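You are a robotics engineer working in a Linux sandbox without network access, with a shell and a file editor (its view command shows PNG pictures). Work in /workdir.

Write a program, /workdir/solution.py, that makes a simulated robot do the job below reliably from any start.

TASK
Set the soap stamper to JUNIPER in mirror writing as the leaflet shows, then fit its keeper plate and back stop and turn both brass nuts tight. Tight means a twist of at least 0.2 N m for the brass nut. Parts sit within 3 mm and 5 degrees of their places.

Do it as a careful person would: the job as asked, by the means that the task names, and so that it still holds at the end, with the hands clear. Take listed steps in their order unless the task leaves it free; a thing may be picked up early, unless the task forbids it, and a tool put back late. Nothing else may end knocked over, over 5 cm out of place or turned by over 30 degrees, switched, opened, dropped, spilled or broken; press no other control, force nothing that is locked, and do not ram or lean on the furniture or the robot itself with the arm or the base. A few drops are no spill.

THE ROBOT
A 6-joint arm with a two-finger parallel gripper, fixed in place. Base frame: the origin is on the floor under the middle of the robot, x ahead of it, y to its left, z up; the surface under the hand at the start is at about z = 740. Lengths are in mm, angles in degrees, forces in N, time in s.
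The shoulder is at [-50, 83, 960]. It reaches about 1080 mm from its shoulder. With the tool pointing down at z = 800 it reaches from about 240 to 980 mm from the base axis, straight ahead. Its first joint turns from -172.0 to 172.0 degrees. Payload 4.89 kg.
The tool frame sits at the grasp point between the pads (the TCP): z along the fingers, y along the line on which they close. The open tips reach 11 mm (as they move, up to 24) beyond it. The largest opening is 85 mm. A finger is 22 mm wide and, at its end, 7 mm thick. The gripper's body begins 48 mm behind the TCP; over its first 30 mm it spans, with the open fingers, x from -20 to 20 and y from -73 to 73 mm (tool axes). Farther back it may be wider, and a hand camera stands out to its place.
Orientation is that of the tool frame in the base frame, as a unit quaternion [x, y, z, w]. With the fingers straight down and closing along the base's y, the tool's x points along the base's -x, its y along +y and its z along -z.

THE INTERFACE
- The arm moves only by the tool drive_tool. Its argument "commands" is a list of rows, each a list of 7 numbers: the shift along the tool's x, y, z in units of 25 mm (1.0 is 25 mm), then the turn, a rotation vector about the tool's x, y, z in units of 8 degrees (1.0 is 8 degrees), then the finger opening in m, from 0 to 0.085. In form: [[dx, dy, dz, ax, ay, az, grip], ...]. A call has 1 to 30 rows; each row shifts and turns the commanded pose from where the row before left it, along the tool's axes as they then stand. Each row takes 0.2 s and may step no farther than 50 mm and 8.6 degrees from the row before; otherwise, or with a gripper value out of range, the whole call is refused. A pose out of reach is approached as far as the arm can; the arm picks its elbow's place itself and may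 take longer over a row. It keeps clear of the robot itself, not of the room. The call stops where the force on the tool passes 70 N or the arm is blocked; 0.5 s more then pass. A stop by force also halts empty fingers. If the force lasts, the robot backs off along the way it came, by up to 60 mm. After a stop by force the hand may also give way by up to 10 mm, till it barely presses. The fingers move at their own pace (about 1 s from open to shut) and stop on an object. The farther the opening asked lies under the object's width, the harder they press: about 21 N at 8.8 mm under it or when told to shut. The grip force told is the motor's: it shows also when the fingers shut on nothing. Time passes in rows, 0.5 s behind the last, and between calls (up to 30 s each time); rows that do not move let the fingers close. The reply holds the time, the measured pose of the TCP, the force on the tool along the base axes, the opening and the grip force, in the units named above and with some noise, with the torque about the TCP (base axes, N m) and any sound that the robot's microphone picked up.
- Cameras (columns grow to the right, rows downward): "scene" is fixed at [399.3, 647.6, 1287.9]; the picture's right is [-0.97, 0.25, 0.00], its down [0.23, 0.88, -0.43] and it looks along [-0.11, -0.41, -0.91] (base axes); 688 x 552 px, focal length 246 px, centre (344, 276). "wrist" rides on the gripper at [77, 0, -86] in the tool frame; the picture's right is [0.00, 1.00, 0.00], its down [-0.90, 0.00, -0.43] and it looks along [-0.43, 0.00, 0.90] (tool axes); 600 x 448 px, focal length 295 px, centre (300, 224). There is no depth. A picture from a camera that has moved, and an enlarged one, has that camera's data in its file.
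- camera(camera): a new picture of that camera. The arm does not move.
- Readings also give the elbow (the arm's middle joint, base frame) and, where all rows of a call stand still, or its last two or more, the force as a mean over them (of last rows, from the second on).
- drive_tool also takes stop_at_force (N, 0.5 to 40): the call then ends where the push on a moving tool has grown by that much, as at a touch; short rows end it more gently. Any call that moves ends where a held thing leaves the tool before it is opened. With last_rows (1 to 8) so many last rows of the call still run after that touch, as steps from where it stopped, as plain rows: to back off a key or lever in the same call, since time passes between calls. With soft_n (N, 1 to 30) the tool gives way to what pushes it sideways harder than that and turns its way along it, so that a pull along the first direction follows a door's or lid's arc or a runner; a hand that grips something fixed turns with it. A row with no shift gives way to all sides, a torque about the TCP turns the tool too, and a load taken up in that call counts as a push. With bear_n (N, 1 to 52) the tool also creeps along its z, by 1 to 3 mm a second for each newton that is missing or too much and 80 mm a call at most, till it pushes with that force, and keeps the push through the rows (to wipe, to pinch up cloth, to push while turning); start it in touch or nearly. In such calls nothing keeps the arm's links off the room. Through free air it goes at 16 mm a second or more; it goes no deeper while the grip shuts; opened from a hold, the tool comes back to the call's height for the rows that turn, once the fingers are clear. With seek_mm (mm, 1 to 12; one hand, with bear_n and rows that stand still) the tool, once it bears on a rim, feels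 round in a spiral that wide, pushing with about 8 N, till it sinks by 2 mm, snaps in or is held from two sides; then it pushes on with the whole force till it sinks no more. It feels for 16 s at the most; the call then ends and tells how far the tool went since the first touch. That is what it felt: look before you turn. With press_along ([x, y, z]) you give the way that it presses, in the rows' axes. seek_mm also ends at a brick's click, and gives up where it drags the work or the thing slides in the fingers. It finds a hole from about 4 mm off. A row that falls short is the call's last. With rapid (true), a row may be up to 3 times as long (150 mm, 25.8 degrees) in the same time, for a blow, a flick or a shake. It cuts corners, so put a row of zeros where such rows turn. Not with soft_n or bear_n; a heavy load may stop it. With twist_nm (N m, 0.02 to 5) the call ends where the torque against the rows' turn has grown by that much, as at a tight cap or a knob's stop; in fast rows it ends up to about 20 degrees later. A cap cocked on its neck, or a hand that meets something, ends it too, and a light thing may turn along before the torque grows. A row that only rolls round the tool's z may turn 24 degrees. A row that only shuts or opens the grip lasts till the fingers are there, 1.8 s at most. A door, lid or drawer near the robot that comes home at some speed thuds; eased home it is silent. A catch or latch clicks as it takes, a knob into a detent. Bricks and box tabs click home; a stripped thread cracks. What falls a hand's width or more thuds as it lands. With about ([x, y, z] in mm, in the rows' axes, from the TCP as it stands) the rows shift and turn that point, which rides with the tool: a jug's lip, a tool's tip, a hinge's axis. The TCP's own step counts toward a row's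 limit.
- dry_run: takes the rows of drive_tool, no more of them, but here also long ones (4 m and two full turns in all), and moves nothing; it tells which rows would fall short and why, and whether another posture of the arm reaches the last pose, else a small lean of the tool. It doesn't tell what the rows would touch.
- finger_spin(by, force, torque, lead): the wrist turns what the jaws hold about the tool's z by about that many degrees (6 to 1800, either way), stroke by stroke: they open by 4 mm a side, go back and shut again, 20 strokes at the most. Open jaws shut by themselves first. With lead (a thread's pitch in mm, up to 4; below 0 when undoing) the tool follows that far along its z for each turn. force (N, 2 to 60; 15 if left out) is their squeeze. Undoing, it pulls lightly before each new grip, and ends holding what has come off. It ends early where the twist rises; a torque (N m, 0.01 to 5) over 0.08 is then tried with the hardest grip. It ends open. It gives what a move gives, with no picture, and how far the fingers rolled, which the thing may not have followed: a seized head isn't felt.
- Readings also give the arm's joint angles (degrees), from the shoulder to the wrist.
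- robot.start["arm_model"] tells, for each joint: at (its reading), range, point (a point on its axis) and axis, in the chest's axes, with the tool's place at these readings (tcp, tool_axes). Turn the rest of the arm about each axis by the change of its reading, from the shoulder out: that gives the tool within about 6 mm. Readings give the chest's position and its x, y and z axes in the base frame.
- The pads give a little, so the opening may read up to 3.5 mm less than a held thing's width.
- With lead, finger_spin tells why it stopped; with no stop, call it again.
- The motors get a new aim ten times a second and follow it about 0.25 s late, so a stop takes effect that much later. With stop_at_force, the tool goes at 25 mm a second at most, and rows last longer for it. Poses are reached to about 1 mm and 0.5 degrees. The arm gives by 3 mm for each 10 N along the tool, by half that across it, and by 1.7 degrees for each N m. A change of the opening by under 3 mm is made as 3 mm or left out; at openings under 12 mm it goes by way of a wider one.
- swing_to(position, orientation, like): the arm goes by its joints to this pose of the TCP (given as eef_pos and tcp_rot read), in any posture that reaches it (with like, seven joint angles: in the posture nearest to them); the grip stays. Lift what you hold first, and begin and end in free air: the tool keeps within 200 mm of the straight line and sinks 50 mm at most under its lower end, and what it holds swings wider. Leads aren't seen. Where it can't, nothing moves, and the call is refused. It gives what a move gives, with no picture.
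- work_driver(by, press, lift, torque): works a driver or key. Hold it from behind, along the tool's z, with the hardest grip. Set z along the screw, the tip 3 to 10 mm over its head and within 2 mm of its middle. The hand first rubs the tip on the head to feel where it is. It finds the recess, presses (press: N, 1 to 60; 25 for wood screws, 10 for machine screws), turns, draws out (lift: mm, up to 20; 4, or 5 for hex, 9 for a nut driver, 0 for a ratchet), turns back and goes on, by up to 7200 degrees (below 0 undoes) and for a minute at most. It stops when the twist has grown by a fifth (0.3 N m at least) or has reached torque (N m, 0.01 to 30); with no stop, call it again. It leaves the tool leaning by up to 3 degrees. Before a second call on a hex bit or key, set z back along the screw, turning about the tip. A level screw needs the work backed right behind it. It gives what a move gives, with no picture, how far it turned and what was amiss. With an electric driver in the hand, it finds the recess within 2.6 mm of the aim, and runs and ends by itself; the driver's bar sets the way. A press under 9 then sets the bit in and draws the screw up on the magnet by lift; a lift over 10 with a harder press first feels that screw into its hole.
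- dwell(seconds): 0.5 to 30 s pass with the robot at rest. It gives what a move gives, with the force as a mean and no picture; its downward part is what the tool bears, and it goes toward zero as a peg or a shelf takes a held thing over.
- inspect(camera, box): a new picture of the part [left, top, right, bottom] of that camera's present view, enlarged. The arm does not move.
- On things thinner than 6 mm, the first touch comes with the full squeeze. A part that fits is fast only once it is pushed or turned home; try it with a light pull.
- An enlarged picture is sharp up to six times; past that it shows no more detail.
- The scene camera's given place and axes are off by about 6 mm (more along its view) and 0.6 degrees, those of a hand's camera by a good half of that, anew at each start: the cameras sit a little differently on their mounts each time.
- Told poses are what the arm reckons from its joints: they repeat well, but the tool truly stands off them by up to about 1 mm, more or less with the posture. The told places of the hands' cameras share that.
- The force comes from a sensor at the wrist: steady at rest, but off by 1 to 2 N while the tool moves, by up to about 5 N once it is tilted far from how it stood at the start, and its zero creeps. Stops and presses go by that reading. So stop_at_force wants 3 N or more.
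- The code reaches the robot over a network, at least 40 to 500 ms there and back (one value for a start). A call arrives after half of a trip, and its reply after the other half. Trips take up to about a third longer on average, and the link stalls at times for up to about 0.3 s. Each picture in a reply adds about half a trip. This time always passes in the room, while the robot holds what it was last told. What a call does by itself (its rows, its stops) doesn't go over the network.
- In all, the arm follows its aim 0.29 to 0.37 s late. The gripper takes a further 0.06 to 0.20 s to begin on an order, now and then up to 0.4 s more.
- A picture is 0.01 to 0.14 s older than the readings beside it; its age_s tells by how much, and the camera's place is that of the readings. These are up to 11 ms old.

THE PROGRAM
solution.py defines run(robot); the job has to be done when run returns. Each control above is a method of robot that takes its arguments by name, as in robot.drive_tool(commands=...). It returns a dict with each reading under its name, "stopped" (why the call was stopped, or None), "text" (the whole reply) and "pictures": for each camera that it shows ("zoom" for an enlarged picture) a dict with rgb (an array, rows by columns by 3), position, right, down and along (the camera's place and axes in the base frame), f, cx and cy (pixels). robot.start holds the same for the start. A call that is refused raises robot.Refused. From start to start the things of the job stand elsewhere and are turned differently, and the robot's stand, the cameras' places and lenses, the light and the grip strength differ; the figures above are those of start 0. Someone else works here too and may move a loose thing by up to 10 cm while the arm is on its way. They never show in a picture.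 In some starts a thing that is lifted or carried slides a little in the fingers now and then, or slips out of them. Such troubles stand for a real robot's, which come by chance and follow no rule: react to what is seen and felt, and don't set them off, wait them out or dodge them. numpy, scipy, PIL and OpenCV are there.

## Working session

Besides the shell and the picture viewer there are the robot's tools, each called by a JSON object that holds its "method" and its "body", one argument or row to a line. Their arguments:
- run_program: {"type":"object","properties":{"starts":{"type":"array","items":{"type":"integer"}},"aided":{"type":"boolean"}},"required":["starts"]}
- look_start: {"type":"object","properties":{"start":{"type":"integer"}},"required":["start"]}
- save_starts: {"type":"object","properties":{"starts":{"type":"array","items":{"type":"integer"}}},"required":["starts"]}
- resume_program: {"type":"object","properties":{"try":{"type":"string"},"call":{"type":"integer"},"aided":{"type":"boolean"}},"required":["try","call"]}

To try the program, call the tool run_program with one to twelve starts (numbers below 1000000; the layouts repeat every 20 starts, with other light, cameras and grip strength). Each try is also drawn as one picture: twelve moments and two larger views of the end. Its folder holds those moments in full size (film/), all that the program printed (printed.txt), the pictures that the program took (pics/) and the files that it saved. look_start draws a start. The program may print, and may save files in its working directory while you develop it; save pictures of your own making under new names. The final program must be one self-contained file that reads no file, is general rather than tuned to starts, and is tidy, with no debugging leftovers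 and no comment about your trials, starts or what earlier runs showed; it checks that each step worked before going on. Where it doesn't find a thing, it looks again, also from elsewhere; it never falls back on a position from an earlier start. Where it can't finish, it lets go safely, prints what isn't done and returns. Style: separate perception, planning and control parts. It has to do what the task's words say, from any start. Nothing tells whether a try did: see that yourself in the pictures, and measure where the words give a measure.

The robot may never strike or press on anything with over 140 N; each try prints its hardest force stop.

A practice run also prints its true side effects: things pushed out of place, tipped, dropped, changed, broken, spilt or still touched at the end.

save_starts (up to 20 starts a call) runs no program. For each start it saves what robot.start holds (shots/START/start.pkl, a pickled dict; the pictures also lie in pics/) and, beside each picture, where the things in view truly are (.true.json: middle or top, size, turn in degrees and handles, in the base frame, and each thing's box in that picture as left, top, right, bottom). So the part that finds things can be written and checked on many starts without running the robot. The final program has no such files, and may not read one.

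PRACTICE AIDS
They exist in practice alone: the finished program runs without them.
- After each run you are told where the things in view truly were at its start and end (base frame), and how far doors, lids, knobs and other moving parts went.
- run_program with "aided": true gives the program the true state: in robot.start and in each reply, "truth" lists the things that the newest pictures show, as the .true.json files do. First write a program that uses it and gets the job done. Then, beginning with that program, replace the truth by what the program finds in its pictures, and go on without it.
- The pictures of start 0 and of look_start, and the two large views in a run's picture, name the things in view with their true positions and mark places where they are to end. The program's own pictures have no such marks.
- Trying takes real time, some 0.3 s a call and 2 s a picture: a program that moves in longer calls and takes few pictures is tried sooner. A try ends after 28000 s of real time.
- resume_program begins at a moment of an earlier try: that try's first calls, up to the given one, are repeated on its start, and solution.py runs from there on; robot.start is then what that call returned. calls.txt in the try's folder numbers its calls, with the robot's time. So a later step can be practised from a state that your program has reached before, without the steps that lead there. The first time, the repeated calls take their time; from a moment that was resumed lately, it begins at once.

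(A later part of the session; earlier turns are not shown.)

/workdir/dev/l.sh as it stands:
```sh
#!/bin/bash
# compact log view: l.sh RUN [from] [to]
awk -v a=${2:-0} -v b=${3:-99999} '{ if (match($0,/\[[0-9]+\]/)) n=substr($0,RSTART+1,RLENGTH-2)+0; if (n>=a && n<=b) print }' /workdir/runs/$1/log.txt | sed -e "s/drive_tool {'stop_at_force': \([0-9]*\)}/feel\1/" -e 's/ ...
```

{"method": "run_program", "body": {
  "starts": [151,142,144,153,155,156,157,158,159,160],
  "aided": true
}}

```text
start 151: the program ran to its end; ended at 1309 s after 663 calls; force stops 0; side effects: none; picture: runs/025_start151/film.png
truly, at the start (base frame, mm): stamp bed middle [624.0, 164.0, 762.0], turned -40.0 degrees; letter j block middle [691.0, 522.0, 763.0], turned -141.0 degrees; letter u block middle [735.0, 580.0, 754.0], turned 5.0 degrees; letter n block middle [721.0, 467.0, 763.0], turned -85.0 degrees; letter i block middle [641.0, 375.0, 763.0], turned 72.0 degrees; letter p block middle [637.0, 538.0, 763.0], turned 33.0 degrees; letter e block middle [599.0, 469.0, 752.0], turned 69.0 degrees; letter r block middle [695.0, 368.0, 763.0], turned -47.0 degrees; keeper plate middle [660.0, -100.0, 764.0], turned -90.0 degrees; back stop middle [740.0, -100.0, 776.0], turned -90.0 degrees; brass nut middle [717.0, 6.0, 758.0], turned 99.0 degrees; brass nut middle [743.0, -241.0, 749.0], turned -87.0 degrees; letter a block middle [671.0, 334.0, 763.0], turned -87.0 degrees; letter l block middle [665.0, 472.0, 763.0], turned -87.0 degrees; type board middle [702.0, 428.0, 744.0], turned -87.0 degrees; letter t block middle [737.0, 429.0, 763.0], turned -87.0 degrees
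truly, at the end (base frame, mm): stamp bed middle [624.0, 164.0, 762.0], turned -40.0 degrees; letter j block middle [656.0, 136.0, 768.0], turned -40.0 degrees; letter u block middle [646.0, 146.0, 768.0], turned -40.0 degrees; letter n block middle [635.0, 155.0, 768.0], turned 140.0 degrees; letter i block middle [624.0, 163.0, 768.0], turned -40.0 degrees; letter p block middle [614.0, 173.0, 768.0], turned -40.0 degrees; letter e block middle [603.0, 182.0, 768.0], turned -40.0 degrees; letter r block middle [591.0, 192.0, 768.0], turned -40.0 degrees; keeper plate middle [625.0, 164.0, 771.0], turned -40.0 degrees; back stop middle [648.0, 193.0, 769.0], turned 140.0 degrees; brass nut middle [563.0, 216.0, 783.0], turned -98.0 degrees; brass nut middle [685.0, 112.0, 783.0], turned -162.0 degrees; letter a block middle [671.0, 334.0, 763.0], turned -87.0 degrees; letter l block middle [665.0, 472.0, 763.0], turned -87.0 degrees; type board middle [702.0, 428.0, 744.0], turned -87.0 degrees
Mishap: the block I slipped from the fingers
Mishap: the keeper plate slipped from the fingers
Mishap: the keeper plate slipped from the fingers
Mishap: the nut slipped from the fingers
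Mishap: the back stop slipped from the fingers
Mishap: the back stop slipped from the fingers
The stamper is set and its nuts are tight.

start 142: the program ran to its end; ended at 948 s after 462 calls; force stops 0; side effects: none; picture: runs/025_start142/film.png
truly, at the start (base frame, mm): stamp bed middle [766.0, 173.0, 762.0], turned -78.0 degrees; letter j block middle [769.0, 506.0, 763.0], turned -141.0 degrees; letter n block middle [654.0, 423.0, 747.0], turned 43.0 degrees; letter i block middle [746.0, 454.0, 763.0], turned 70.0 degrees; letter p block middle [704.0, 583.0, 754.0], turned -134.0 degrees; letter e block middle [652.0, 518.0, 747.0], turned -102.0 degrees; letter r block middle [753.0, 347.0, 763.0], turned -93.0 degrees; keeper plate middle [708.0, -85.0, 764.0], turned -95.0 degrees; back stop middle [787.0, -93.0, 776.0], turned -95.0 degrees; brass nut middle [796.0, 4.0, 758.0], turned 85.0 degrees; brass nut middle [778.0, -189.0, 758.0], turned 85.0 degrees; fittings board middle [747.0, -89.0, 750.0], turned -95.0 degrees; face cloth middle [711.0, -407.0, 760.0], its own corners [[731.0, -333.0, 745.0], [655.0, -396.0, 743.0], [689.0, -550.0, 743.0], [807.0, -346.0, 745.0]], 35% lying open
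truly, at the end (base frame, mm): stamp bed middle [766.0, 173.0, 762.0], turned -78.0 degrees; letter j block middle [774.0, 131.0, 768.0], turned -78.0 degrees; letter u block middle [771.0, 144.0, 768.0], turned -78.0 degrees; letter n block middle [768.0, 158.0, 768.0], turned 101.0 degrees; letter i block middle [766.0, 173.0, 768.0], turned 102.0 degrees; letter p block middle [763.0, 186.0, 768.0], turned -78.0 degrees; letter e block middle [760.0, 200.0, 768.0], turned -78.0 degrees; letter r block middle [757.0, 214.0, 768.0], turned -78.0 degrees; keeper plate middle [765.0, 172.0, 771.0], turned 102.0 degrees; back stop middle [802.0, 181.0, 769.0], turned 102.0 degrees; brass nut middle [782.0, 94.0, 783.0], turned 134.0 degrees; brass nut middle [749.0, 251.0, 783.0], turned 40.0 degrees; letter a block middle [715.0, 348.0, 763.0], turned -90.0 degrees
Mishap: the keeper plate slipped from the fingers
Mishap: the nut slipped from the fingers
The stamper is set and its nuts are tight.

start 144: the program ran to its end; ended at 3823 s after 1654 calls; force stops 0; side effects: none; picture: runs/025_start144/film.png
truly, at the start (base frame, mm): stamp bed middle [649.0, 209.0, 762.0], turned 180.0 degrees; letter j block middle [560.0, 477.0, 747.0], turned 21.0 degrees; letter u block middle [616.0, 619.0, 763.0], turned 139.0 degrees; letter n block middle [566.0, 513.0, 754.0], turned -166.0 degrees; letter i block middle [615.0, 540.0, 763.0], turned -90.0 degrees; letter p block middle [682.0, 683.0, 747.0], turned 170.0 degrees; letter e block middle [658.0, 629.0, 763.0], turned 99.0 degrees; letter r block middle [615.0, 494.0, 763.0], turned -90.0 degrees; keeper plate middle [615.0, 16.0, 764.0], turned -93.0 degrees; back stop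 middle [695.0, 12.0, 776.0], turned -93.0 degrees; brass nut middle [671.0, 107.0, 758.0], turned 64.0 degrees; brass nut middle [694.0, -125.0, 753.0], turned -180.0 degrees; letter a block middle [615.0, 448.0, 763.0], turned -90.0 degrees; letter l block middle [615.0, 586.0, 763.0], turned -90.0 degrees; type board middle [650.0, 540.0, 744.0], turned -90.0 degrees; letter t block middle [685.0, 540.0, 763.0], turned -90.0 degrees
truly, at the end (base frame, mm): stamp bed middle [649.0, 209.0, 762.0], turned 180.0 degrees; letter j block middle [606.0, 210.0, 768.0], turned 180.0 degrees; letter u block middle [620.0, 210.0, 768.0], turned 180.0 degrees; letter n block middle [634.0, 210.0, 768.0], turned 180.0 degrees; letter i block middle [648.0, 209.0, 768.0], turned 0.0 degrees; letter p block middle [662.0, 209.0, 768.0], turned 180.0 degrees; letter e block middle [676.0, 209.0, 768.0], turned 179.0 degrees; letter r block middle [690.0, 209.0, 768.0], turned -179.0 degrees; keeper plate middle [648.0, 210.0, 771.0], turned 179.0 degrees; back stop middle [648.0, 172.0, 769.0], turned -1.0 degrees; brass nut middle [729.0, 208.0, 783.0], turned 62.0 degrees; brass nut middle [569.0, 210.0, 783.0], turned 66.0 degrees; letter a block middle [615.0, 448.0, 763.0], turned -90.0 degrees; fittings board middle [655.0, 14.0, 750.0], turned -93.0 degrees
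Mishap: the keeper plate slipped from the fingers
Mishap: the back stop slipped from the fingers
The stamper is set and its nuts are tight.

start 153: the program ran to its end; ended at 1335 s after 516 calls; force stops 0; side effects: none; picture: runs/025_start153/film.png
truly, at the start (base frame, mm): stamp bed middle [539.0, 355.0, 762.0], turned -28.0 degrees; letter j block middle [639.0, 685.0, 763.0], turned -50.0 degrees; letter u block middle [574.0, 732.0, 747.0], turned 3.0 degrees; letter n block middle [513.0, 620.0, 754.0], turned -165.0 degrees; letter i block middle [592.0, 593.0, 763.0], turned -62.0 degrees; letter p block middle [537.0, 737.0, 747.0], turned -156.0 degrees; letter e block middle [635.0, 544.0, 763.0], turned -90.0 degrees; letter r block middle [608.0, 507.0, 763.0], turned 2.0 degrees; keeper plate middle [556.0, 46.0, 764.0], turned -94.0 degrees; back stop middle [635.0, 41.0, 776.0], turned -94.0 degrees; brass nut middle [642.0, 137.0, 758.0], turned 86.0 degrees; brass nut middle [638.0, -77.0, 758.0], turned 39.0 degrees
truly, at the end (base frame, mm): stamp bed middle [539.0, 355.0, 762.0], turned -28.0 degrees; letter j block middle [577.0, 334.0, 768.0], turned -28.0 degrees; letter u block middle [565.0, 341.0, 768.0], turned -28.0 degrees; letter n block middle [552.0, 348.0, 768.0], turned -28.0 degrees; letter i block middle [540.0, 354.0, 768.0], turned 152.0 degrees; letter p block middle [528.0, 361.0, 768.0], turned -28.0 degrees; letter e block middle [515.0, 368.0, 768.0], turned -28.0 degrees; letter r block middle [502.0, 375.0, 768.0], turned -28.0 degrees; keeper plate middle [540.0, 354.0, 771.0], turned 152.0 degrees; back stop middle [556.0, 387.0, 769.0], turned 152.0 degrees; brass nut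 middle [469.0, 392.0, 783.0], turned 178.0 degrees; brass nut middle [610.0, 317.0, 783.0], turned 54.0 degrees; letter a block middle [565.0, 498.0, 763.0], turned -90.0 degrees; type board middle [600.0, 590.0, 744.0], turned -90.0 degrees; letter l block middle [565.0, 636.0, 763.0], turned -90.0 degrees; letter t block middle [635.0, 590.0, 763.0], turned -90.0 degrees
Mishap: the block U is not where it was
Mishap: the keeper plate slipped from the fingers
The stamper is set and its nuts are tight.

start 155: the program ran to its end; ended at 1792 s after 785 calls; force stops 0; side effects: none; picture: runs/025_start155/film.png
truly, at the start (base frame, mm): stamp bed middle [566.0, 132.0, 762.0], turned 161.0 degrees; letter j block middle [625.0, 388.0, 763.0], turned 89.0 degrees; letter u block middle [538.0, 534.0, 763.0], turned -148.0 degrees; letter n block middle [494.0, 415.0, 752.0], turned 102.0 degrees; letter i block middle [616.0, 519.0, 763.0], turned 121.0 degrees; letter p block middle [574.0, 583.0, 754.0], turned -18.0 degrees; letter e block middle [592.0, 454.0, 763.0], turned -116.0 degrees; letter r block middle [511.0, 481.0, 747.0], turned 55.0 degrees; keeper plate middle [560.0, -108.0, 764.0], turned -90.0 degrees; back stop middle [640.0, -108.0, 776.0], turned -90.0 degrees; brass nut middle [645.0, -26.0, 758.0], turned -61.0 degrees; brass nut middle [640.0, -205.0, 758.0], turned 90.0 degrees; fittings board middle [600.0, -108.0, 750.0], turned -90.0 degrees; face cloth middle [561.0, -407.0, 760.0], its own corners [[581.0, -333.0, 745.0], [505.0, -396.0, 743.0], [539.0, -550.0, 743.0], [657.0, -346.0, 745.0]], 35% lying open
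truly, at the end (base frame, mm): stamp bed middle [566.0, 132.0, 762.0], turned 161.0 degrees; letter j block middle [525.0, 146.0, 768.0], turned 161.0 degrees; letter u block middle [538.0, 141.0, 768.0], turned 161.0 degrees; letter n block middle [552.0, 136.0, 768.0], turned 161.0 degrees; letter i block middle [565.0, 132.0, 768.0], turned 161.0 degrees; letter p block middle [578.0, 127.0, 768.0], turned 161.0 degrees; letter e block middle [592.0, 123.0, 768.0], turned 161.0 degrees; letter r block middle [606.0, 118.0, 768.0], turned 161.0 degrees; keeper plate middle [565.0, 132.0, 771.0], turned 161.0 degrees; back stop middle [553.0, 97.0, 769.0], turned 161.0 degrees; brass nut middle [641.0, 106.0, 783.0], turned -3.0 degrees; brass nut middle [490.0, 158.0, 783.0], turned 106.0 degrees; letter a block middle [565.0, 348.0, 763.0], turned -90.0 degrees; fittings board middle [600.0, -108.0, 750.0], turned -90.0 degrees
Mishap: the row leaves no room for the last block
Mishap: the keeper plate slipped from the fingers
Mishap: the fingers missed the nut
Mishap: the nut slipped from the fingers
Mishap: the nut did not go in
Mishap: the back stop slipped from the fingers
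The stamper is set and its nuts are tight.

start 156: the program ran to its end; ended at 1094 s after 461 calls; force stops 0; side effects: none; picture: runs/025_start156/film.png
truly, at the start (base frame, mm): stamp bed middle [567.0, 168.0, 762.0], turned -111.0 degrees; letter j block middle [650.0, 479.0, 763.0], turned 64.0 degrees; letter u block middle [596.0, 541.0, 763.0], turned -51.0 degrees; letter n block middle [623.0, 405.0, 763.0], turned 122.0 degrees; letter i block middle [670.0, 546.0, 763.0], turned 142.0 degrees; letter p block middle [627.0, 630.0, 752.0], turned 18.0 degrees; letter e block middle [688.0, 380.0, 763.0], turned 32.0 degrees; letter r block middle [530.0, 420.0, 752.0], turned -87.0 degrees; keeper plate middle [610.0, -89.0, 764.0], turned -92.0 degrees; back stop middle [636.0, -233.0, 765.0], turned 2.0 degrees; brass nut middle [664.0, -74.0, 758.0], turned 173.0 degrees; brass nut middle [692.0, -169.0, 758.0], turned -131.0 degrees; letter a block middle [604.0, 348.0, 763.0], turned -90.0 degrees; letter l block middle [604.0, 486.0, 763.0], turned -90.0 degrees; type board middle [639.0, 440.0, 744.0], turned -90.0 degrees; letter t block middle [674.0, 441.0, 763.0], turned -90.0 degrees
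truly, at the end (base frame, mm): stamp bed middle [567.0, 169.0, 762.0], turned -111.0 degrees; letter j block middle [551.0, 129.0, 768.0], turned -112.0 degrees; letter u block middle [556.0, 142.0, 768.0], turned -112.0 degrees; letter n block middle [561.0, 155.0, 768.0], turned -112.0 degrees; letter i block middle [567.0, 168.0, 768.0], turned -112.0 degrees; letter p block middle [572.0, 181.0, 768.0], turned -112.0 degrees; letter e block middle [576.0, 194.0, 768.0], turned -112.0 degrees; letter r block middle [582.0, 208.0, 768.0], turned -110.0 degrees; keeper plate middle [567.0, 169.0, 771.0], turned 69.0 degrees; back stop middle [601.0, 155.0, 769.0], turned 69.0 degrees; brass nut middle [596.0, 243.0, 783.0], turned -172.0 degrees; brass nut middle [537.0, 94.0, 783.0], turned -128.0 degrees; letter a block middle [604.0, 348.0, 763.0], turned -90.0 degrees; letter l block middle [604.0, 486.0, 763.0], turned -90.0 degrees; type board middle [639.0, 441.0, 744.0], turned -90.0 degrees; letter t block middle [674.0, 441.0, 763.0], turned -90.0 degrees
Mishap: the keeper plate slipped from the fingers
Mishap: the back stop slipped from the fingers
The stamper is set and its nuts are tight.

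start 157: the program ran to its end; ended at 822 s after 357 calls; force stops 0; side effects: none; picture: runs/025_start157/film.png
truly, at the start (base frame, mm): stamp bed middle [671.0, 177.0, 762.0], turned 71.0 degrees; letter j block middle [698.0, 484.0, 763.0], turned -180.0 degrees; letter u block middle [568.0, 561.0, 754.0], turned -58.0 degrees; letter n block middle [621.0, 471.0, 754.0], turned -170.0 degrees; letter i block middle [737.0, 586.0, 747.0], turned 15.0 degrees; letter p block middle [620.0, 379.0, 754.0], turned -177.0 degrees; letter e block middle [743.0, 493.0, 763.0], turned -127.0 degrees; letter r block middle [684.0, 586.0, 747.0], turned 92.0 degrees; keeper plate middle [659.0, -92.0, 764.0], turned -87.0 degrees; back stop middle [739.0, -88.0, 776.0], turned -87.0 degrees; brass nut middle [678.0, -240.0, 749.0], turned -89.0 degrees; brass nut middle [744.0, -185.0, 758.0], turned 93.0 degrees
truly, at the end (base frame, mm): stamp bed middle [671.0, 177.0, 762.0], turned 71.0 degrees; letter j block middle [685.0, 218.0, 768.0], turned 71.0 degrees; letter u block middle [681.0, 204.0, 768.0], turned 71.0 degrees; letter n block middle [676.0, 191.0, 768.0], turned 71.0 degrees; letter i block middle [671.0, 178.0, 768.0], turned 71.0 degrees; letter p block middle [662.0, 156.0, 768.0], turned 176.0 degrees; letter e block middle [743.0, 493.0, 763.0], turned -127.0 degrees; letter r block middle [462.0, 504.0, 754.0], turned -39.0 degrees; keeper plate middle [659.0, -92.0, 764.0], turned -87.0 degrees; back stop middle [739.0, -88.0, 776.0], turned -87.0 degrees; brass nut middle [678.0, -240.0, 749.0], turned -89.0 degrees; brass nut middle [744.0, -185.0, 758.0], turned 93.0 degrees; letter a block middle [665.0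, 348.0, 763.0], turned -90.0 degrees; fittings board middle [699.0, -90.0, 750.0], turned -87.0 degrees
Mishap: the block P slipped from the fingers
Mishap: the block P cannot be reached
Mishap: the block P cannot be reached
Mishap: the block P cannot be reached
Mishap: the block P cannot be reached
Mishap: the block P cannot be reached
Mishap: the block P cannot be reached
Mishap: the block P cannot be reached
Mishap: the block P cannot be reached
Mishap: the block P cannot be reached
Mishap: the block P cannot be reached
Mishap: the block P cannot be reached
Mishap: the block P cannot be reached
Mishap: the block P cannot be reached
Mishap: the block P cannot be reached
Mishap: the block P cannot be reached
Mishap: the block P cannot be reached
Mishap: the block P cannot be reached
Mishap: the block P cannot be reached
Not done: the block P is not in place; the block E is not in place; the block R is not in place; the keeper plate is not in place; the right nut is not in place; the left nut is not in place; the back stop is not in place; the right nut is not tight; the left nut is not tight

start 158: the program ran to its end; ended at 1071 s after 460 calls; force stops 0; side effects: none; picture: runs/025_start158/film.png
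truly, at the start (base frame, mm): stamp bed middle [621.0, 224.0, 762.0], turned 121.0 degrees; letter j block middle [696.0, 597.0, 763.0], turned 92.0 degrees; letter u block middle [653.0, 604.0, 763.0], turned -124.0 degrees; letter n block middle [658.0, 387.0, 763.0], turned -145.0 degrees; letter i block middle [606.0, 667.0, 754.0], turned -75.0 degrees; letter p block middle [565.0, 445.0, 754.0], turned 17.0 degrees; letter e block middle [685.0, 444.0, 763.0], turned -90.0 degrees; letter r block middle [685.0, 550.0, 763.0], turned -16.0 degrees; keeper plate middle [610.0, -50.0, 764.0], turned -90.0 degrees; back stop middle [690.0, -50.0, 776.0], turned -90.0 degrees; brass nut middle [626.0, -191.0, 749.0], turned -63.0 degrees; brass nut middle [699.0, 31.0, 758.0], turned -98.0 degrees; fittings board middle [650.0, -50.0, 750.0], turned -90.0 degrees; face cloth middle [611.0, -357.0, 760.0], its own corners [[631.0, -283.0, 745.0], [555.0, -346.0, 743.0], [589.0, -500.0, 743.0], [707.0, -296.0, 745.0]], 35% lying open
truly, at the end (base frame, mm): stamp bed middle [621.0, 224.0, 762.0], turned 121.0 degrees; letter j block middle [599.0, 261.0, 768.0], turned 121.0 degrees; letter i block middle [621.0, 225.0, 768.0], turned 121.0 degrees; letter p block middle [627.0, 212.0, 768.0], turned 121.0 degrees; letter e block middle [634.0, 200.0, 768.0], turned 121.0 degrees; letter r block middle [642.0, 187.0, 768.0], turned 121.0 degrees; keeper plate middle [621.0, 224.0, 771.0], turned -59.0 degrees; back stop middle [588.0, 205.0, 769.0], turned -60.0 degrees; brass nut middle [580.0, 293.0, 783.0], turned -34.0 degrees; brass nut middle [661.0, 155.0, 783.0], turned -140.0 degrees; letter a block middle [615.0, 398.0, 763.0], turned -90.0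 degrees; fittings board middle [650.0, -50.0, 750.0], turned -90.0 degrees
Mishap: the block I slipped from the fingers
Mishap: the block I slipped from the fingers
Mishap: the keeper plate slipped from the fingers
Mishap: the back stop slipped from the fingers
The stamper is set and its nuts are tight.

start 159: the program ran to its end; ended at 1177 s after 476 calls; force stops 0; side effects: none; picture: runs/025_start159/film.png
truly, at the start (base frame, mm): stamp bed middle [647.0, 256.0, 762.0], turned 177.0 degrees; letter j block middle [614.0, 403.0, 754.0], turned -99.0 degrees; letter u block middle [693.0, 440.0, 763.0], turned 64.0 degrees; letter n block middle [686.0, 500.0, 763.0], turned 72.0 degrees; letter i block middle [612.0, 526.0, 754.0], turned -34.0 degrees; letter p block middle [657.0, 644.0, 752.0], turned 176.0 degrees; letter e block middle [731.0, 410.0, 763.0], turned -160.0 degrees; letter r block middle [734.0, 456.0, 763.0], turned 167.0 degrees; keeper plate middle [658.0, -75.0, 764.0], turned -90.0 degrees; back stop middle [738.0, -75.0, 776.0], turned -90.0 degrees; brass nut middle [714.0, 8.0, 758.0], turned -127.0 degrees; brass nut middle [744.0, -158.0, 758.0], turned -133.0 degrees; letter a block middle [675.0, 400.0, 763.0], turned -90.0 degrees; letter l block middle [675.0, 538.0, 763.0], turned -90.0 degrees; type board middle [710.0, 492.0, 744.0], turned -90.0 degrees; letter t block middle [745.0, 492.0, 763.0], turned -90.0 degrees
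truly, at the end (base frame, mm): stamp bed middle [647.0, 256.0, 762.0], turned 177.0 degrees; letter j block middle [604.0, 258.0, 768.0], turned 177.0 degrees; letter u block middle [618.0, 257.0, 768.0], turned 177.0 degrees; letter n block middle [632.0, 257.0, 768.0], turned -4.0 degrees; letter i block middle [646.0, 256.0, 768.0], turned -4.0 degrees; letter p block middle [660.0, 255.0, 768.0], turned 176.0 degrees; letter e block middle [674.0, 255.0, 768.0], turned 177.0 degrees; letter r block middle [689.0, 254.0, 768.0], turned 177.0 degrees; keeper plate middle [646.0, 256.0, 771.0], turned -3.0 degrees; back stop middle [645.0, 220.0, 769.0], turned -3.0 degrees; brass nut middle [726.0, 252.0, 783.0], turned -86.0 degrees; brass nut middle [567.0, 261.0, 783.0], turned -56.0 degrees; letter a block middle [675.0, 400.0, 763.0], turned -90.0 degrees
Mishap: the block P slipped from the fingers
Mishap: the keeper plate slipped from the fingers
The stamper is set and its nuts are tight.

start 160: the program ran to its end; ended at 1117 s after 521 calls; force stops 0; side effects: none; picture: runs/025_start160/film.png
truly, at the start (base frame, mm): stamp bed middle [616.0, 337.0, 762.0], turned -46.0 degrees; letter j block middle [546.0, 698.0, 752.0], turned -108.0 degrees; letter u block middle [645.0, 695.0, 763.0], turned 47.0 degrees; letter n block middle [685.0, 498.0, 763.0], turned -90.0 degrees; letter i block middle [626.0, 547.0, 763.0], turned -170.0 degrees; letter e block middle [585.0, 592.0, 763.0], turned 77.0 degrees; letter r block middle [548.0, 630.0, 752.0], turned -88.0 degrees; keeper plate middle [611.0, 44.0, 764.0], turned -90.0 degrees; back stop middle [691.0, 44.0, 776.0], turned -90.0 degrees; brass nut middle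 [691.0, 141.0, 758.0], turned 90.0 degrees; brass nut middle [678.0, -41.0, 758.0], turned -119.0 degrees; fittings board middle [651.0, 44.0, 750.0], turned -90.0 degrees; soap stamper leaflet middle [865.0, 309.0, 873.0], turned -86.0 degrees
truly, at the end (base frame, mm): stamp bed middle [616.0, 337.0, 762.0], turned -46.0 degrees; letter u block middle [635.0, 316.0, 768.0], turned -46.0 degrees; letter n block middle [626.0, 327.0, 768.0], turned 134.0 degrees; letter i block middle [616.0, 337.0, 768.0], turned -46.0 degrees; letter p block middle [606.0, 346.0, 768.0], turned -46.0 degrees; letter e block middle [597.0, 357.0, 768.0], turned -46.0 degrees; letter r block middle [586.0, 368.0, 768.0], turned -46.0 degrees; keeper plate middle [615.0, 337.0, 771.0], turned -46.0 degrees; back stop middle [642.0, 363.0, 769.0], turned 134.0 degrees; brass nut middle [671.0, 280.0, 783.0], turned 75.0 degrees; brass nut middle [560.0, 395.0, 783.0], turned -129.0 degrees; letter a block middle [615.0, 498.0, 763.0], turned -90.0 degrees; letter l block middle [615.0, 636.0, 763.0], turned -90.0 degrees; type board middle [650.0, 590.0, 744.0], turned -90.0 degrees; letter t block middle [685.0, 590.0, 763.0], turned -90.0 degrees
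Mishap: the block U slipped from the fingers
Mishap: the keeper plate slipped from the fingers
Mishap: the keeper plate slipped from the fingers
Mishap: the back stop slipped from the fingers
The stamper is set and its nuts are tight.
```

```bash
cd /workdir; dev/l.sh 025_start157 215 290 | grep -v "least\| at \[\|feel" | cut -c1-140 | head -24; echo ====; dev/l.sh 025_start144 0 9999 | grep "DROPPED\|Mishap\|TAKE\|PUSH\|SET" | sed 's/ ~.*lean/ lean/' | cut -c1-90 | tail -16
```

```text
[218] load [ 0.01 -0.06 0.06] [-0.1 -0.1 0.1] s0.86 d=[-0.13 0.03 -0.21] tilt 0 dyaw -0.7
[219] bed True [671.51 176.97 739.9 ] 71.42 s0.90
[228] bed True [671.45 176.99 739.72] 71.41 s0.89
[229] track block I [671.2 177.7 767.3] tilt 0 s0.88 ~letter i d=[ 0.18 -0.35 -0.73] tilt 0 dyaw -0.3 [ 0.55 0.48 14.05] r[0. 0. 0.3]
[229] TAKE block P [619.7 378.9 753.3] tilt 0 s0.82 ~letter p d=[-0.3 -0.08 -0.74] tilt 0 dyaw -0.4 lean 0 w18.0 o34.0 cpu 49
[231] track block P [619.8 379. 753.3] tilt 0 s0.89 ~letter p d=[-0.23 -0.05 -0.66] tilt 0 dyaw -0.7 
[236] load [-0.63 -0.3 -0.01] [ 0.1 0.2 -0.1] s0.86 d=[ 0.13 -0.1 -0.54] tilt 0 dyaw 0.1
[241] DROPPED block P [667.6 162.8 810.8] tilt 0 s0.86 ~letter p d=[ 5.64 6.84 42.82] tilt 0 dyaw -104.3
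>>> [241] Mishap: the block P slipped from the fingers
[241] lose block P [667.6 162.8 810.8] tilt 0 s0.86 ~letter p d=[ 5.64 6.84 42.82] tilt 0 dyaw -104.3
[242] look_over [668. 163. 740.] (180, 1)
[246] glance block P [664.5 156.2 767.2] tilt 0 s0.66 ~letter p d=[ 2.55 0.17 -0.77] tilt 0 dyaw 0.4 
[254] examine [461. 503. 747.] -> block [461.3 503. 746.7] tilt 90 s0.75 ~letter r d=[-0.71 -0.01 -0.31] tilt 90 dyaw -88.0
[258] examine [665. 156. 767.] -> block P [661.9 156.5 767.3] tilt 0 s0.83 ~letter p d=[-0.12 0.55 -0.68] tilt 0 dyaw -0.2
>>> [258] Mishap: the block P cannot be reached
[262] examine [662. 157. 767.] -> block P [661.9 156.5 767.3] tilt 0 s0.84 ~letter p d=[-0.07 0.5 -0.72] tilt 0 dyaw 0.3
>>> [262] Mishap: the block P cannot be reached
[266] examine [662. 157. 767.] -> None
[268] read block [461.3 503. 746.7] tilt 90 s0.75 ~letter r d=[-0.71 -0.01 -0.31] tilt 90 dyaw -88.0
[268] TAKE block [461.3 503. 746.7] tilt 90 s0.75 ~letter r d=[-0.71 -0.01 -0.31] tilt 90 dyaw -88.0 lean 24 w24.0 o40.0 cpu 83
[270] track block [461.5 503.5 746.9] tilt 90 s0.83 ~letter r d=[-0.48 0.52 -0.09] tilt 90 dyaw -77.4 
[275] SET [462. 504. 740.] lean 66
[283] glance block R [461. 504.3 753.3] tilt 0 s0.84 ~letter r d=[-1.05 0.27 -0.67] tilt 0 dyaw 0.1 sure
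[283] look_over [668. 163. 740.] (110, 1)
====
[289] TAKE block E [658.1 629.7 761.6] tilt 0 s0.86 lean 0 w18.0 o34.0 cpu 59
[312] TAKE block R [615. 494.3 761.6] tilt 0 s0.82 lean 0 w18.0 o34.0 cpu 59
[337] TAKE keeper plate [615.2 15.7 763.4] tilt 0 s0.85 lean 0 w44.0 o60.0 cpu 60
[350] DROPPED keeper plate [623.5 67.5 800.6] tilt 0 s0.74 ~keeper pl d=[ 0.47 0.51 35.64]
>>> [350] Mishap: the keeper plate slipped from the fingers
[371] TAKE keeper plate [623.7 66.8 764.3] tilt 8 s0.87 lean 8 w44.0 o60.0 cpu 72
[393] TAKE nut [ 693.9 -124.6 752.4] tilt 90 s0.91 lean 24 w25.4 o41.4 cpu 73
[402] SET [ 654. -168. 740.] lean 66
[411] TAKE nut [ 654.4 -168.6 749.2] tilt 0 s0.92 lean 0 w25.4 o41.4 cpu 74
[434] TAKE nut [671.4 107.4 757.7] tilt 0 s0.87 lean 0 w25.4 o32.4 cpu 74
[456] TAKE back stop [694.6 11.9 775.2] tilt 1 s0.82 lean 1 w14.0 o30.0 cpu 75
[468] DROPPED back stop [651.9 161.5 830.7] tilt 0 s0.74 ~brass nut d=[-19.12 54.46 36.66]
>>> [468] Mishap: the back stop slipped from the fingers
[486] TAKE back stop [640.1 131.7 755.6] tilt 91 s0.88 lean 24 w40.0 o47.0 cpu 89
[494] SET [463. -1. 784.] lean 66
[1604] TAKE back stop [463.2 24.5 784.4] tilt 90 s0.66 lean 52 w14.0 o30.0 cpu 1081
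```

```bash
cd /workdir && ls && wc -l src/*.py && cat dev/debug.py
```

```text
__pycache__
build.sh
dev
pics
runs
shots
solution.py
src
start0
    87 src/00_head.py
   294 src/10_shapes.py
   305 src/20_vision.py
   406 src/30_scene.py
   398 src/40_planning.py
   128 src/50_control.py
   344 src/60_scout.py
   375 src/70_job.py
  2337 total


# ---- development aids (not part of the final program) ----
import time, traceback, pickle
np.set_printoptions(precision=2, suppress=True, linewidth=200)
TRUTH = {}
class Proxy:
    def __init__(self, robot):
        self._r, self.start, self.Refused, self.n = robot, robot.start, robot.Refused, 0
        self.log = []
        self.take(robot.start)
    def take(self, rep):
        self.log.append({k: ({n: {a: b for a, b in p.items() if a != 'rgb'} for n, p in v.items()} if k == 'pictures' else v) for k, v in rep.items()})
        for t in rep.get('truth') or []:
            key = t['name']
            if 'nut' in key:
                key = min((k for k in TRUTH if 'nut' in k and np.linalg.norm(np.subtract(TRUTH[k]['centre'], t['centre'])) < 20), default=None) or key + str(len(TRUTH))
            TRUTH[key] = t
    def __getattr__(self, name):
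        def call(**kw):
            rep = getattr(self._r, name)(**kw); self.n += 1; self.take(rep)
            if name == 'drive_tool' and (rep['stopped'] or set(kw) - {'commands'}) or name in ('finger_spin',):
                opts = {k: v for k, v in kw.items() if k not in ('commands', 'press_along')}
                say(f"    {name} {opts} stop={(rep['stopped'] or '')[11:45]} F={rep['force']} Tz={rep['wrist_torque'][2]} p={rep['eef_pos']} gap={rep['finger_gap']}")
                if name == 'finger_spin' or 'seek_mm' in kw or 'twist_nm' in kw: say('      ' + ' | '.join(l for l in rep['text'].split('\n') if not any(l.startswith(k) for k in ('t:', 'mean force', 'eef_pos', 'tcp_rot', 'force', 'wrist_t', 'finger_gap', 'gripper_f', 'joint', 'elbow', 'chest')))[:400])
            return rep
        return call
PROXY = None
LOG = open('log.txt', 'w')
def say(*a): print(f'[{PROXY.n}]', *a, file=LOG, flush=True)
import builtins; _print = builtins.print
def print(*a, **k):
    _print(*a, **k)
    if 'file' not in k: _print('>>>', f'[{PROXY.n}]', *a, file=LOG, flush=True)
def versus(thing):
    if not TRUTH or thing is None: return ''
    t = min((t for t in TRUTH.values() if 'yaw' in t), key=lambda t: np.linalg.norm(np.subtract(t['centre'], thing.middle)))
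    return f"~{t['name'][:9]} d={thing.middle - t['centre']} tilt {t['tilt']} dyaw {(heading(thing.pose[:3, 0]) - t['yaw'] + 180) % 360 - 180:.1f}"
def describe(thing):
    return None if thing is None else f"{thing.name} {thing.middle.round(1)} tilt {thing.tilt:.0f} s{thing.score:.2f} {versus(thing)}"
def wrap(cls, name, after=None, before=None):
    f = getattr(cls, name)
    def g(self, *a, **k):
        if before: before(self, *a, **k)
        r = f(self, *a, **k)
        if after: after(self, r, *a, **k)
        return r
    setattr(cls, name, g)
def in_bed(world, T):
    L = inverse(world.one(BED).pose) @ T
    return f"{L[:3, 3]} r{np.degrees(rotvec_of(L)).round(1)}"
wrap(Scout, 'calibrate', lambda s, r: say('mount', s.eyes.mount.error[:3, 3], np.degrees(rotvec_of(s.eyes.mount.error)), 'bed', s.world.one(BED).pose[:3, 3], versus(s.world.one(BED))))
wrap(Scout, 'survey', lambda s, r: [say('  ', describe(t), 'sure' * bool(t.sure)) for t in s.world.things if t.kind not in SMALL] and say('dismissed', len(s.dismissed)))
wrap(Scout, 'examine', lambda s, r, p, *a, **k: say('examine', p.round(0), '->', describe(r)))
wrap(Scout, 'glance', lambda s, r, p, *a, **k: r and say('  glance', describe(r), 'sure' * r.sure))
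wrap(Scout, 'look_over', before=lambda s, p, *a, **k: say('look_over', p.round(0), a))
wrap(Scout, 'track', lambda s, r, t: say('  track', describe(t), in_bed(s.world, t.pose) if t.seat else ''))
wrap(Scout, 'track_nut', lambda s, r, t: say(f'  nut height {r:.1f}', describe(t)))
wrap(Scout, 'unconfirmed', lambda s, r, row: say('  row doubtful', [b.letter for b in r], np.array([s.world.on_bed(b)[0, 3] for b in row])))
wrap(Scout, 'read', lambda s, r, t: say('  read', describe(t)))
wrap(Scout, 'lose', lambda s, r, t: say('  lose', describe(t)))
wrap(Scout, 'track_bed', lambda s, r, v: say('  bed', r, s.world.one(BED).pose[:3, 3], f"{heading(s.world.one(BED).pose[:3, 0]):.2f} s{s.world.one(BED).score:.2f}"))
def _tl(s, *a, **k): s._h = s.arm.hold
def _tl2(s, r, *a, **k):
    D = s.arm.hold @ inverse(s._h)
    say('  load', apply(s.arm.hold, s.arm.load.kind.middle) - apply(s._h, s.arm.load.kind.middle), np.degrees(rotvec_of(D)).round(1), f's{s.arm.load.score:.2f}', versus(s.arm.load)[10:])
wrap(Scout, 'track_load', _tl2, _tl)
wrap(Hand, 'take', None, lambda s, t, T, g, **k: say('TAKE', describe(t), f"lean {angle_between((T @ g.tool)[:3, 2], -Z):.0f} w{g.width} o{g.opening} cpu {time.process_time():.0f}"))
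wrap(Hand, 'set_down', before=lambda s, T: say('SET', T[:3, 3].round(0), f"lean {angle_between((T @ inverse(s.arm.hold))[:3, 2], -Z):.0f}"))
wrap(Hand, 'push', before=lambda s, t, a, b: say('PUSH', describe(t), a[:3, 3], b[:3, 3]))
INJECT = {'keeper plate': [1.0, 0.3], 'back stop': [0.3], 'nut': [0.3, 0.3], 'block': [0.05] * 10}
FAULTS = {}
def _faulty_take(s, thing, T, grasp, measure=False):
    w = s.world
    _take(s, thing, T, grasp, measure=measure)
    if measure and FAULTS.get('bed') and RNG.random() < 0.2:
        FAULTS['bed'] -= 1
        a, d = RNG.uniform(0, 360), RNG.uniform(8, 100)
        s.scout.move_bed(shift(d * math.cos(a), d * math.sin(a)) @ turn(Z, RNG.uniform(-20, 20), w.bed.middle) @ w.bed.pose); say('FAULT bed', round(d))
    if measure and FAULTS.get('flip') and thing.letter in tuple('JUPER') and RNG.random() < 0.15:
        FAULTS['flip'] -= 1
        s.arm.hold = s.arm.hold @ turn(Z, 180); thing.pose = thing.pose @ turn(Z, 180); say('FAULT flip', thing.name)
_take = Hand.take; Hand.take = _faulty_take
_upside = upside_down
def upside_down(T, views, screens):
    r = _upside(T, views, screens)
    if len(views) > 1 and FAULTS.get('stopflip') and abs(T[2, 2]) < 0.3:
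        FAULTS['stopflip'] -= 1; say('FAULT stopflip'); return not r
    return r
_move = Arm.move
def _dropping(s, path, step=35.0):
    if s.load and len(path) > 3 and INJECT.get(s.load.kind.name) and RNG.random() < INJECT[s.load.kind.name].pop(0):
        _move(s, path[:max(1, int(len(path) * min(1, RNG.uniform(0.3, 1.25))))], step)
        thing, s.load = s.load, None
        s.fingers(s.gap + 16); s.drive(s.still(3)); say('DROPPED', describe(thing))
        raise Slipped(thing)
    _move(s, path, step)
Arm.move = _dropping
def _feel(s, r, *a, **k):
    if s.load and JOB.world.bed and np.linalg.norm(s.load.middle - JOB.world.bed.middle) < 130: say('    at', in_bed(JOB.world, s.load.pose))
wrap(Arm, 'feel', _feel); wrap(Arm, 'seek', _feel)
CASES = []
_recognise = recognise
def recognise(world, near, views, kinds, anyhow=False):
    t = _recognise(world, near, views, kinds, anyhow)
    CASES.append(dict(things=[(x.kind.name, x.pose.copy(), x.letter) for x in world.things], table=world.table, near=np.array(near),
                      calls=[v.call for v in views], gaps=[v.gap for v in views], told=views[0].mount.told, error=views[0].mount.error.copy(),
                      kinds=[k.name for k in kinds], anyhow=anyhow, result=t and (t.kind.name, t.pose.copy(), t.letter, t.score), truth=list(TRUTH.values())))
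    return t
_fit = fit
def fit(shape, *a, **k):
    r = _fit(shape, *a, **k)
    who = __import__('sys')._getframe(1).f_code.co_name
    if who == 'track' and shape in (PLATE, STOP): say('    least', shape.name, f'{r.score:.2f} {r.least:.2f}')
    if who == 'track_load': LOADFITS.append(r)
    return r
LOADFITS = []
def _ll(s, r, *a, **k):
    f = next((f for f in LOADFITS if f.score == s.arm.load.score), None); LOADFITS.clear()
    if f: say('    loadleast', s.arm.load.kind.name, f'{f.score:.2f} {f.least:.2f}')
wrap(Scout, 'track_load', _ll)
def _viewed(s, r, *a): r.call, r.gap = PROXY.n, s.arm.gap
wrap(Eyes, 'view', _viewed)
def run(robot):
    global PROXY, JOB, RNG
    RNG = np.random.default_rng(int(np.sum(robot.start['pictures']['wrist']['rgb'], dtype=np.int64)))
    PROXY = Proxy(robot); JOB = Job(PROXY)
    try:
        JOB.run()
    except BaseException:
        print(''.join(traceback.format_exc().splitlines(True)[-5:])); say(traceback.format_exc())
    pickle.dump(PROXY.log, open('replies.pkl', 'wb'))
    pickle.dump(CASES, open('cases.pkl', 'wb'))
    say('end; cpu', round(time.process_time()))
```

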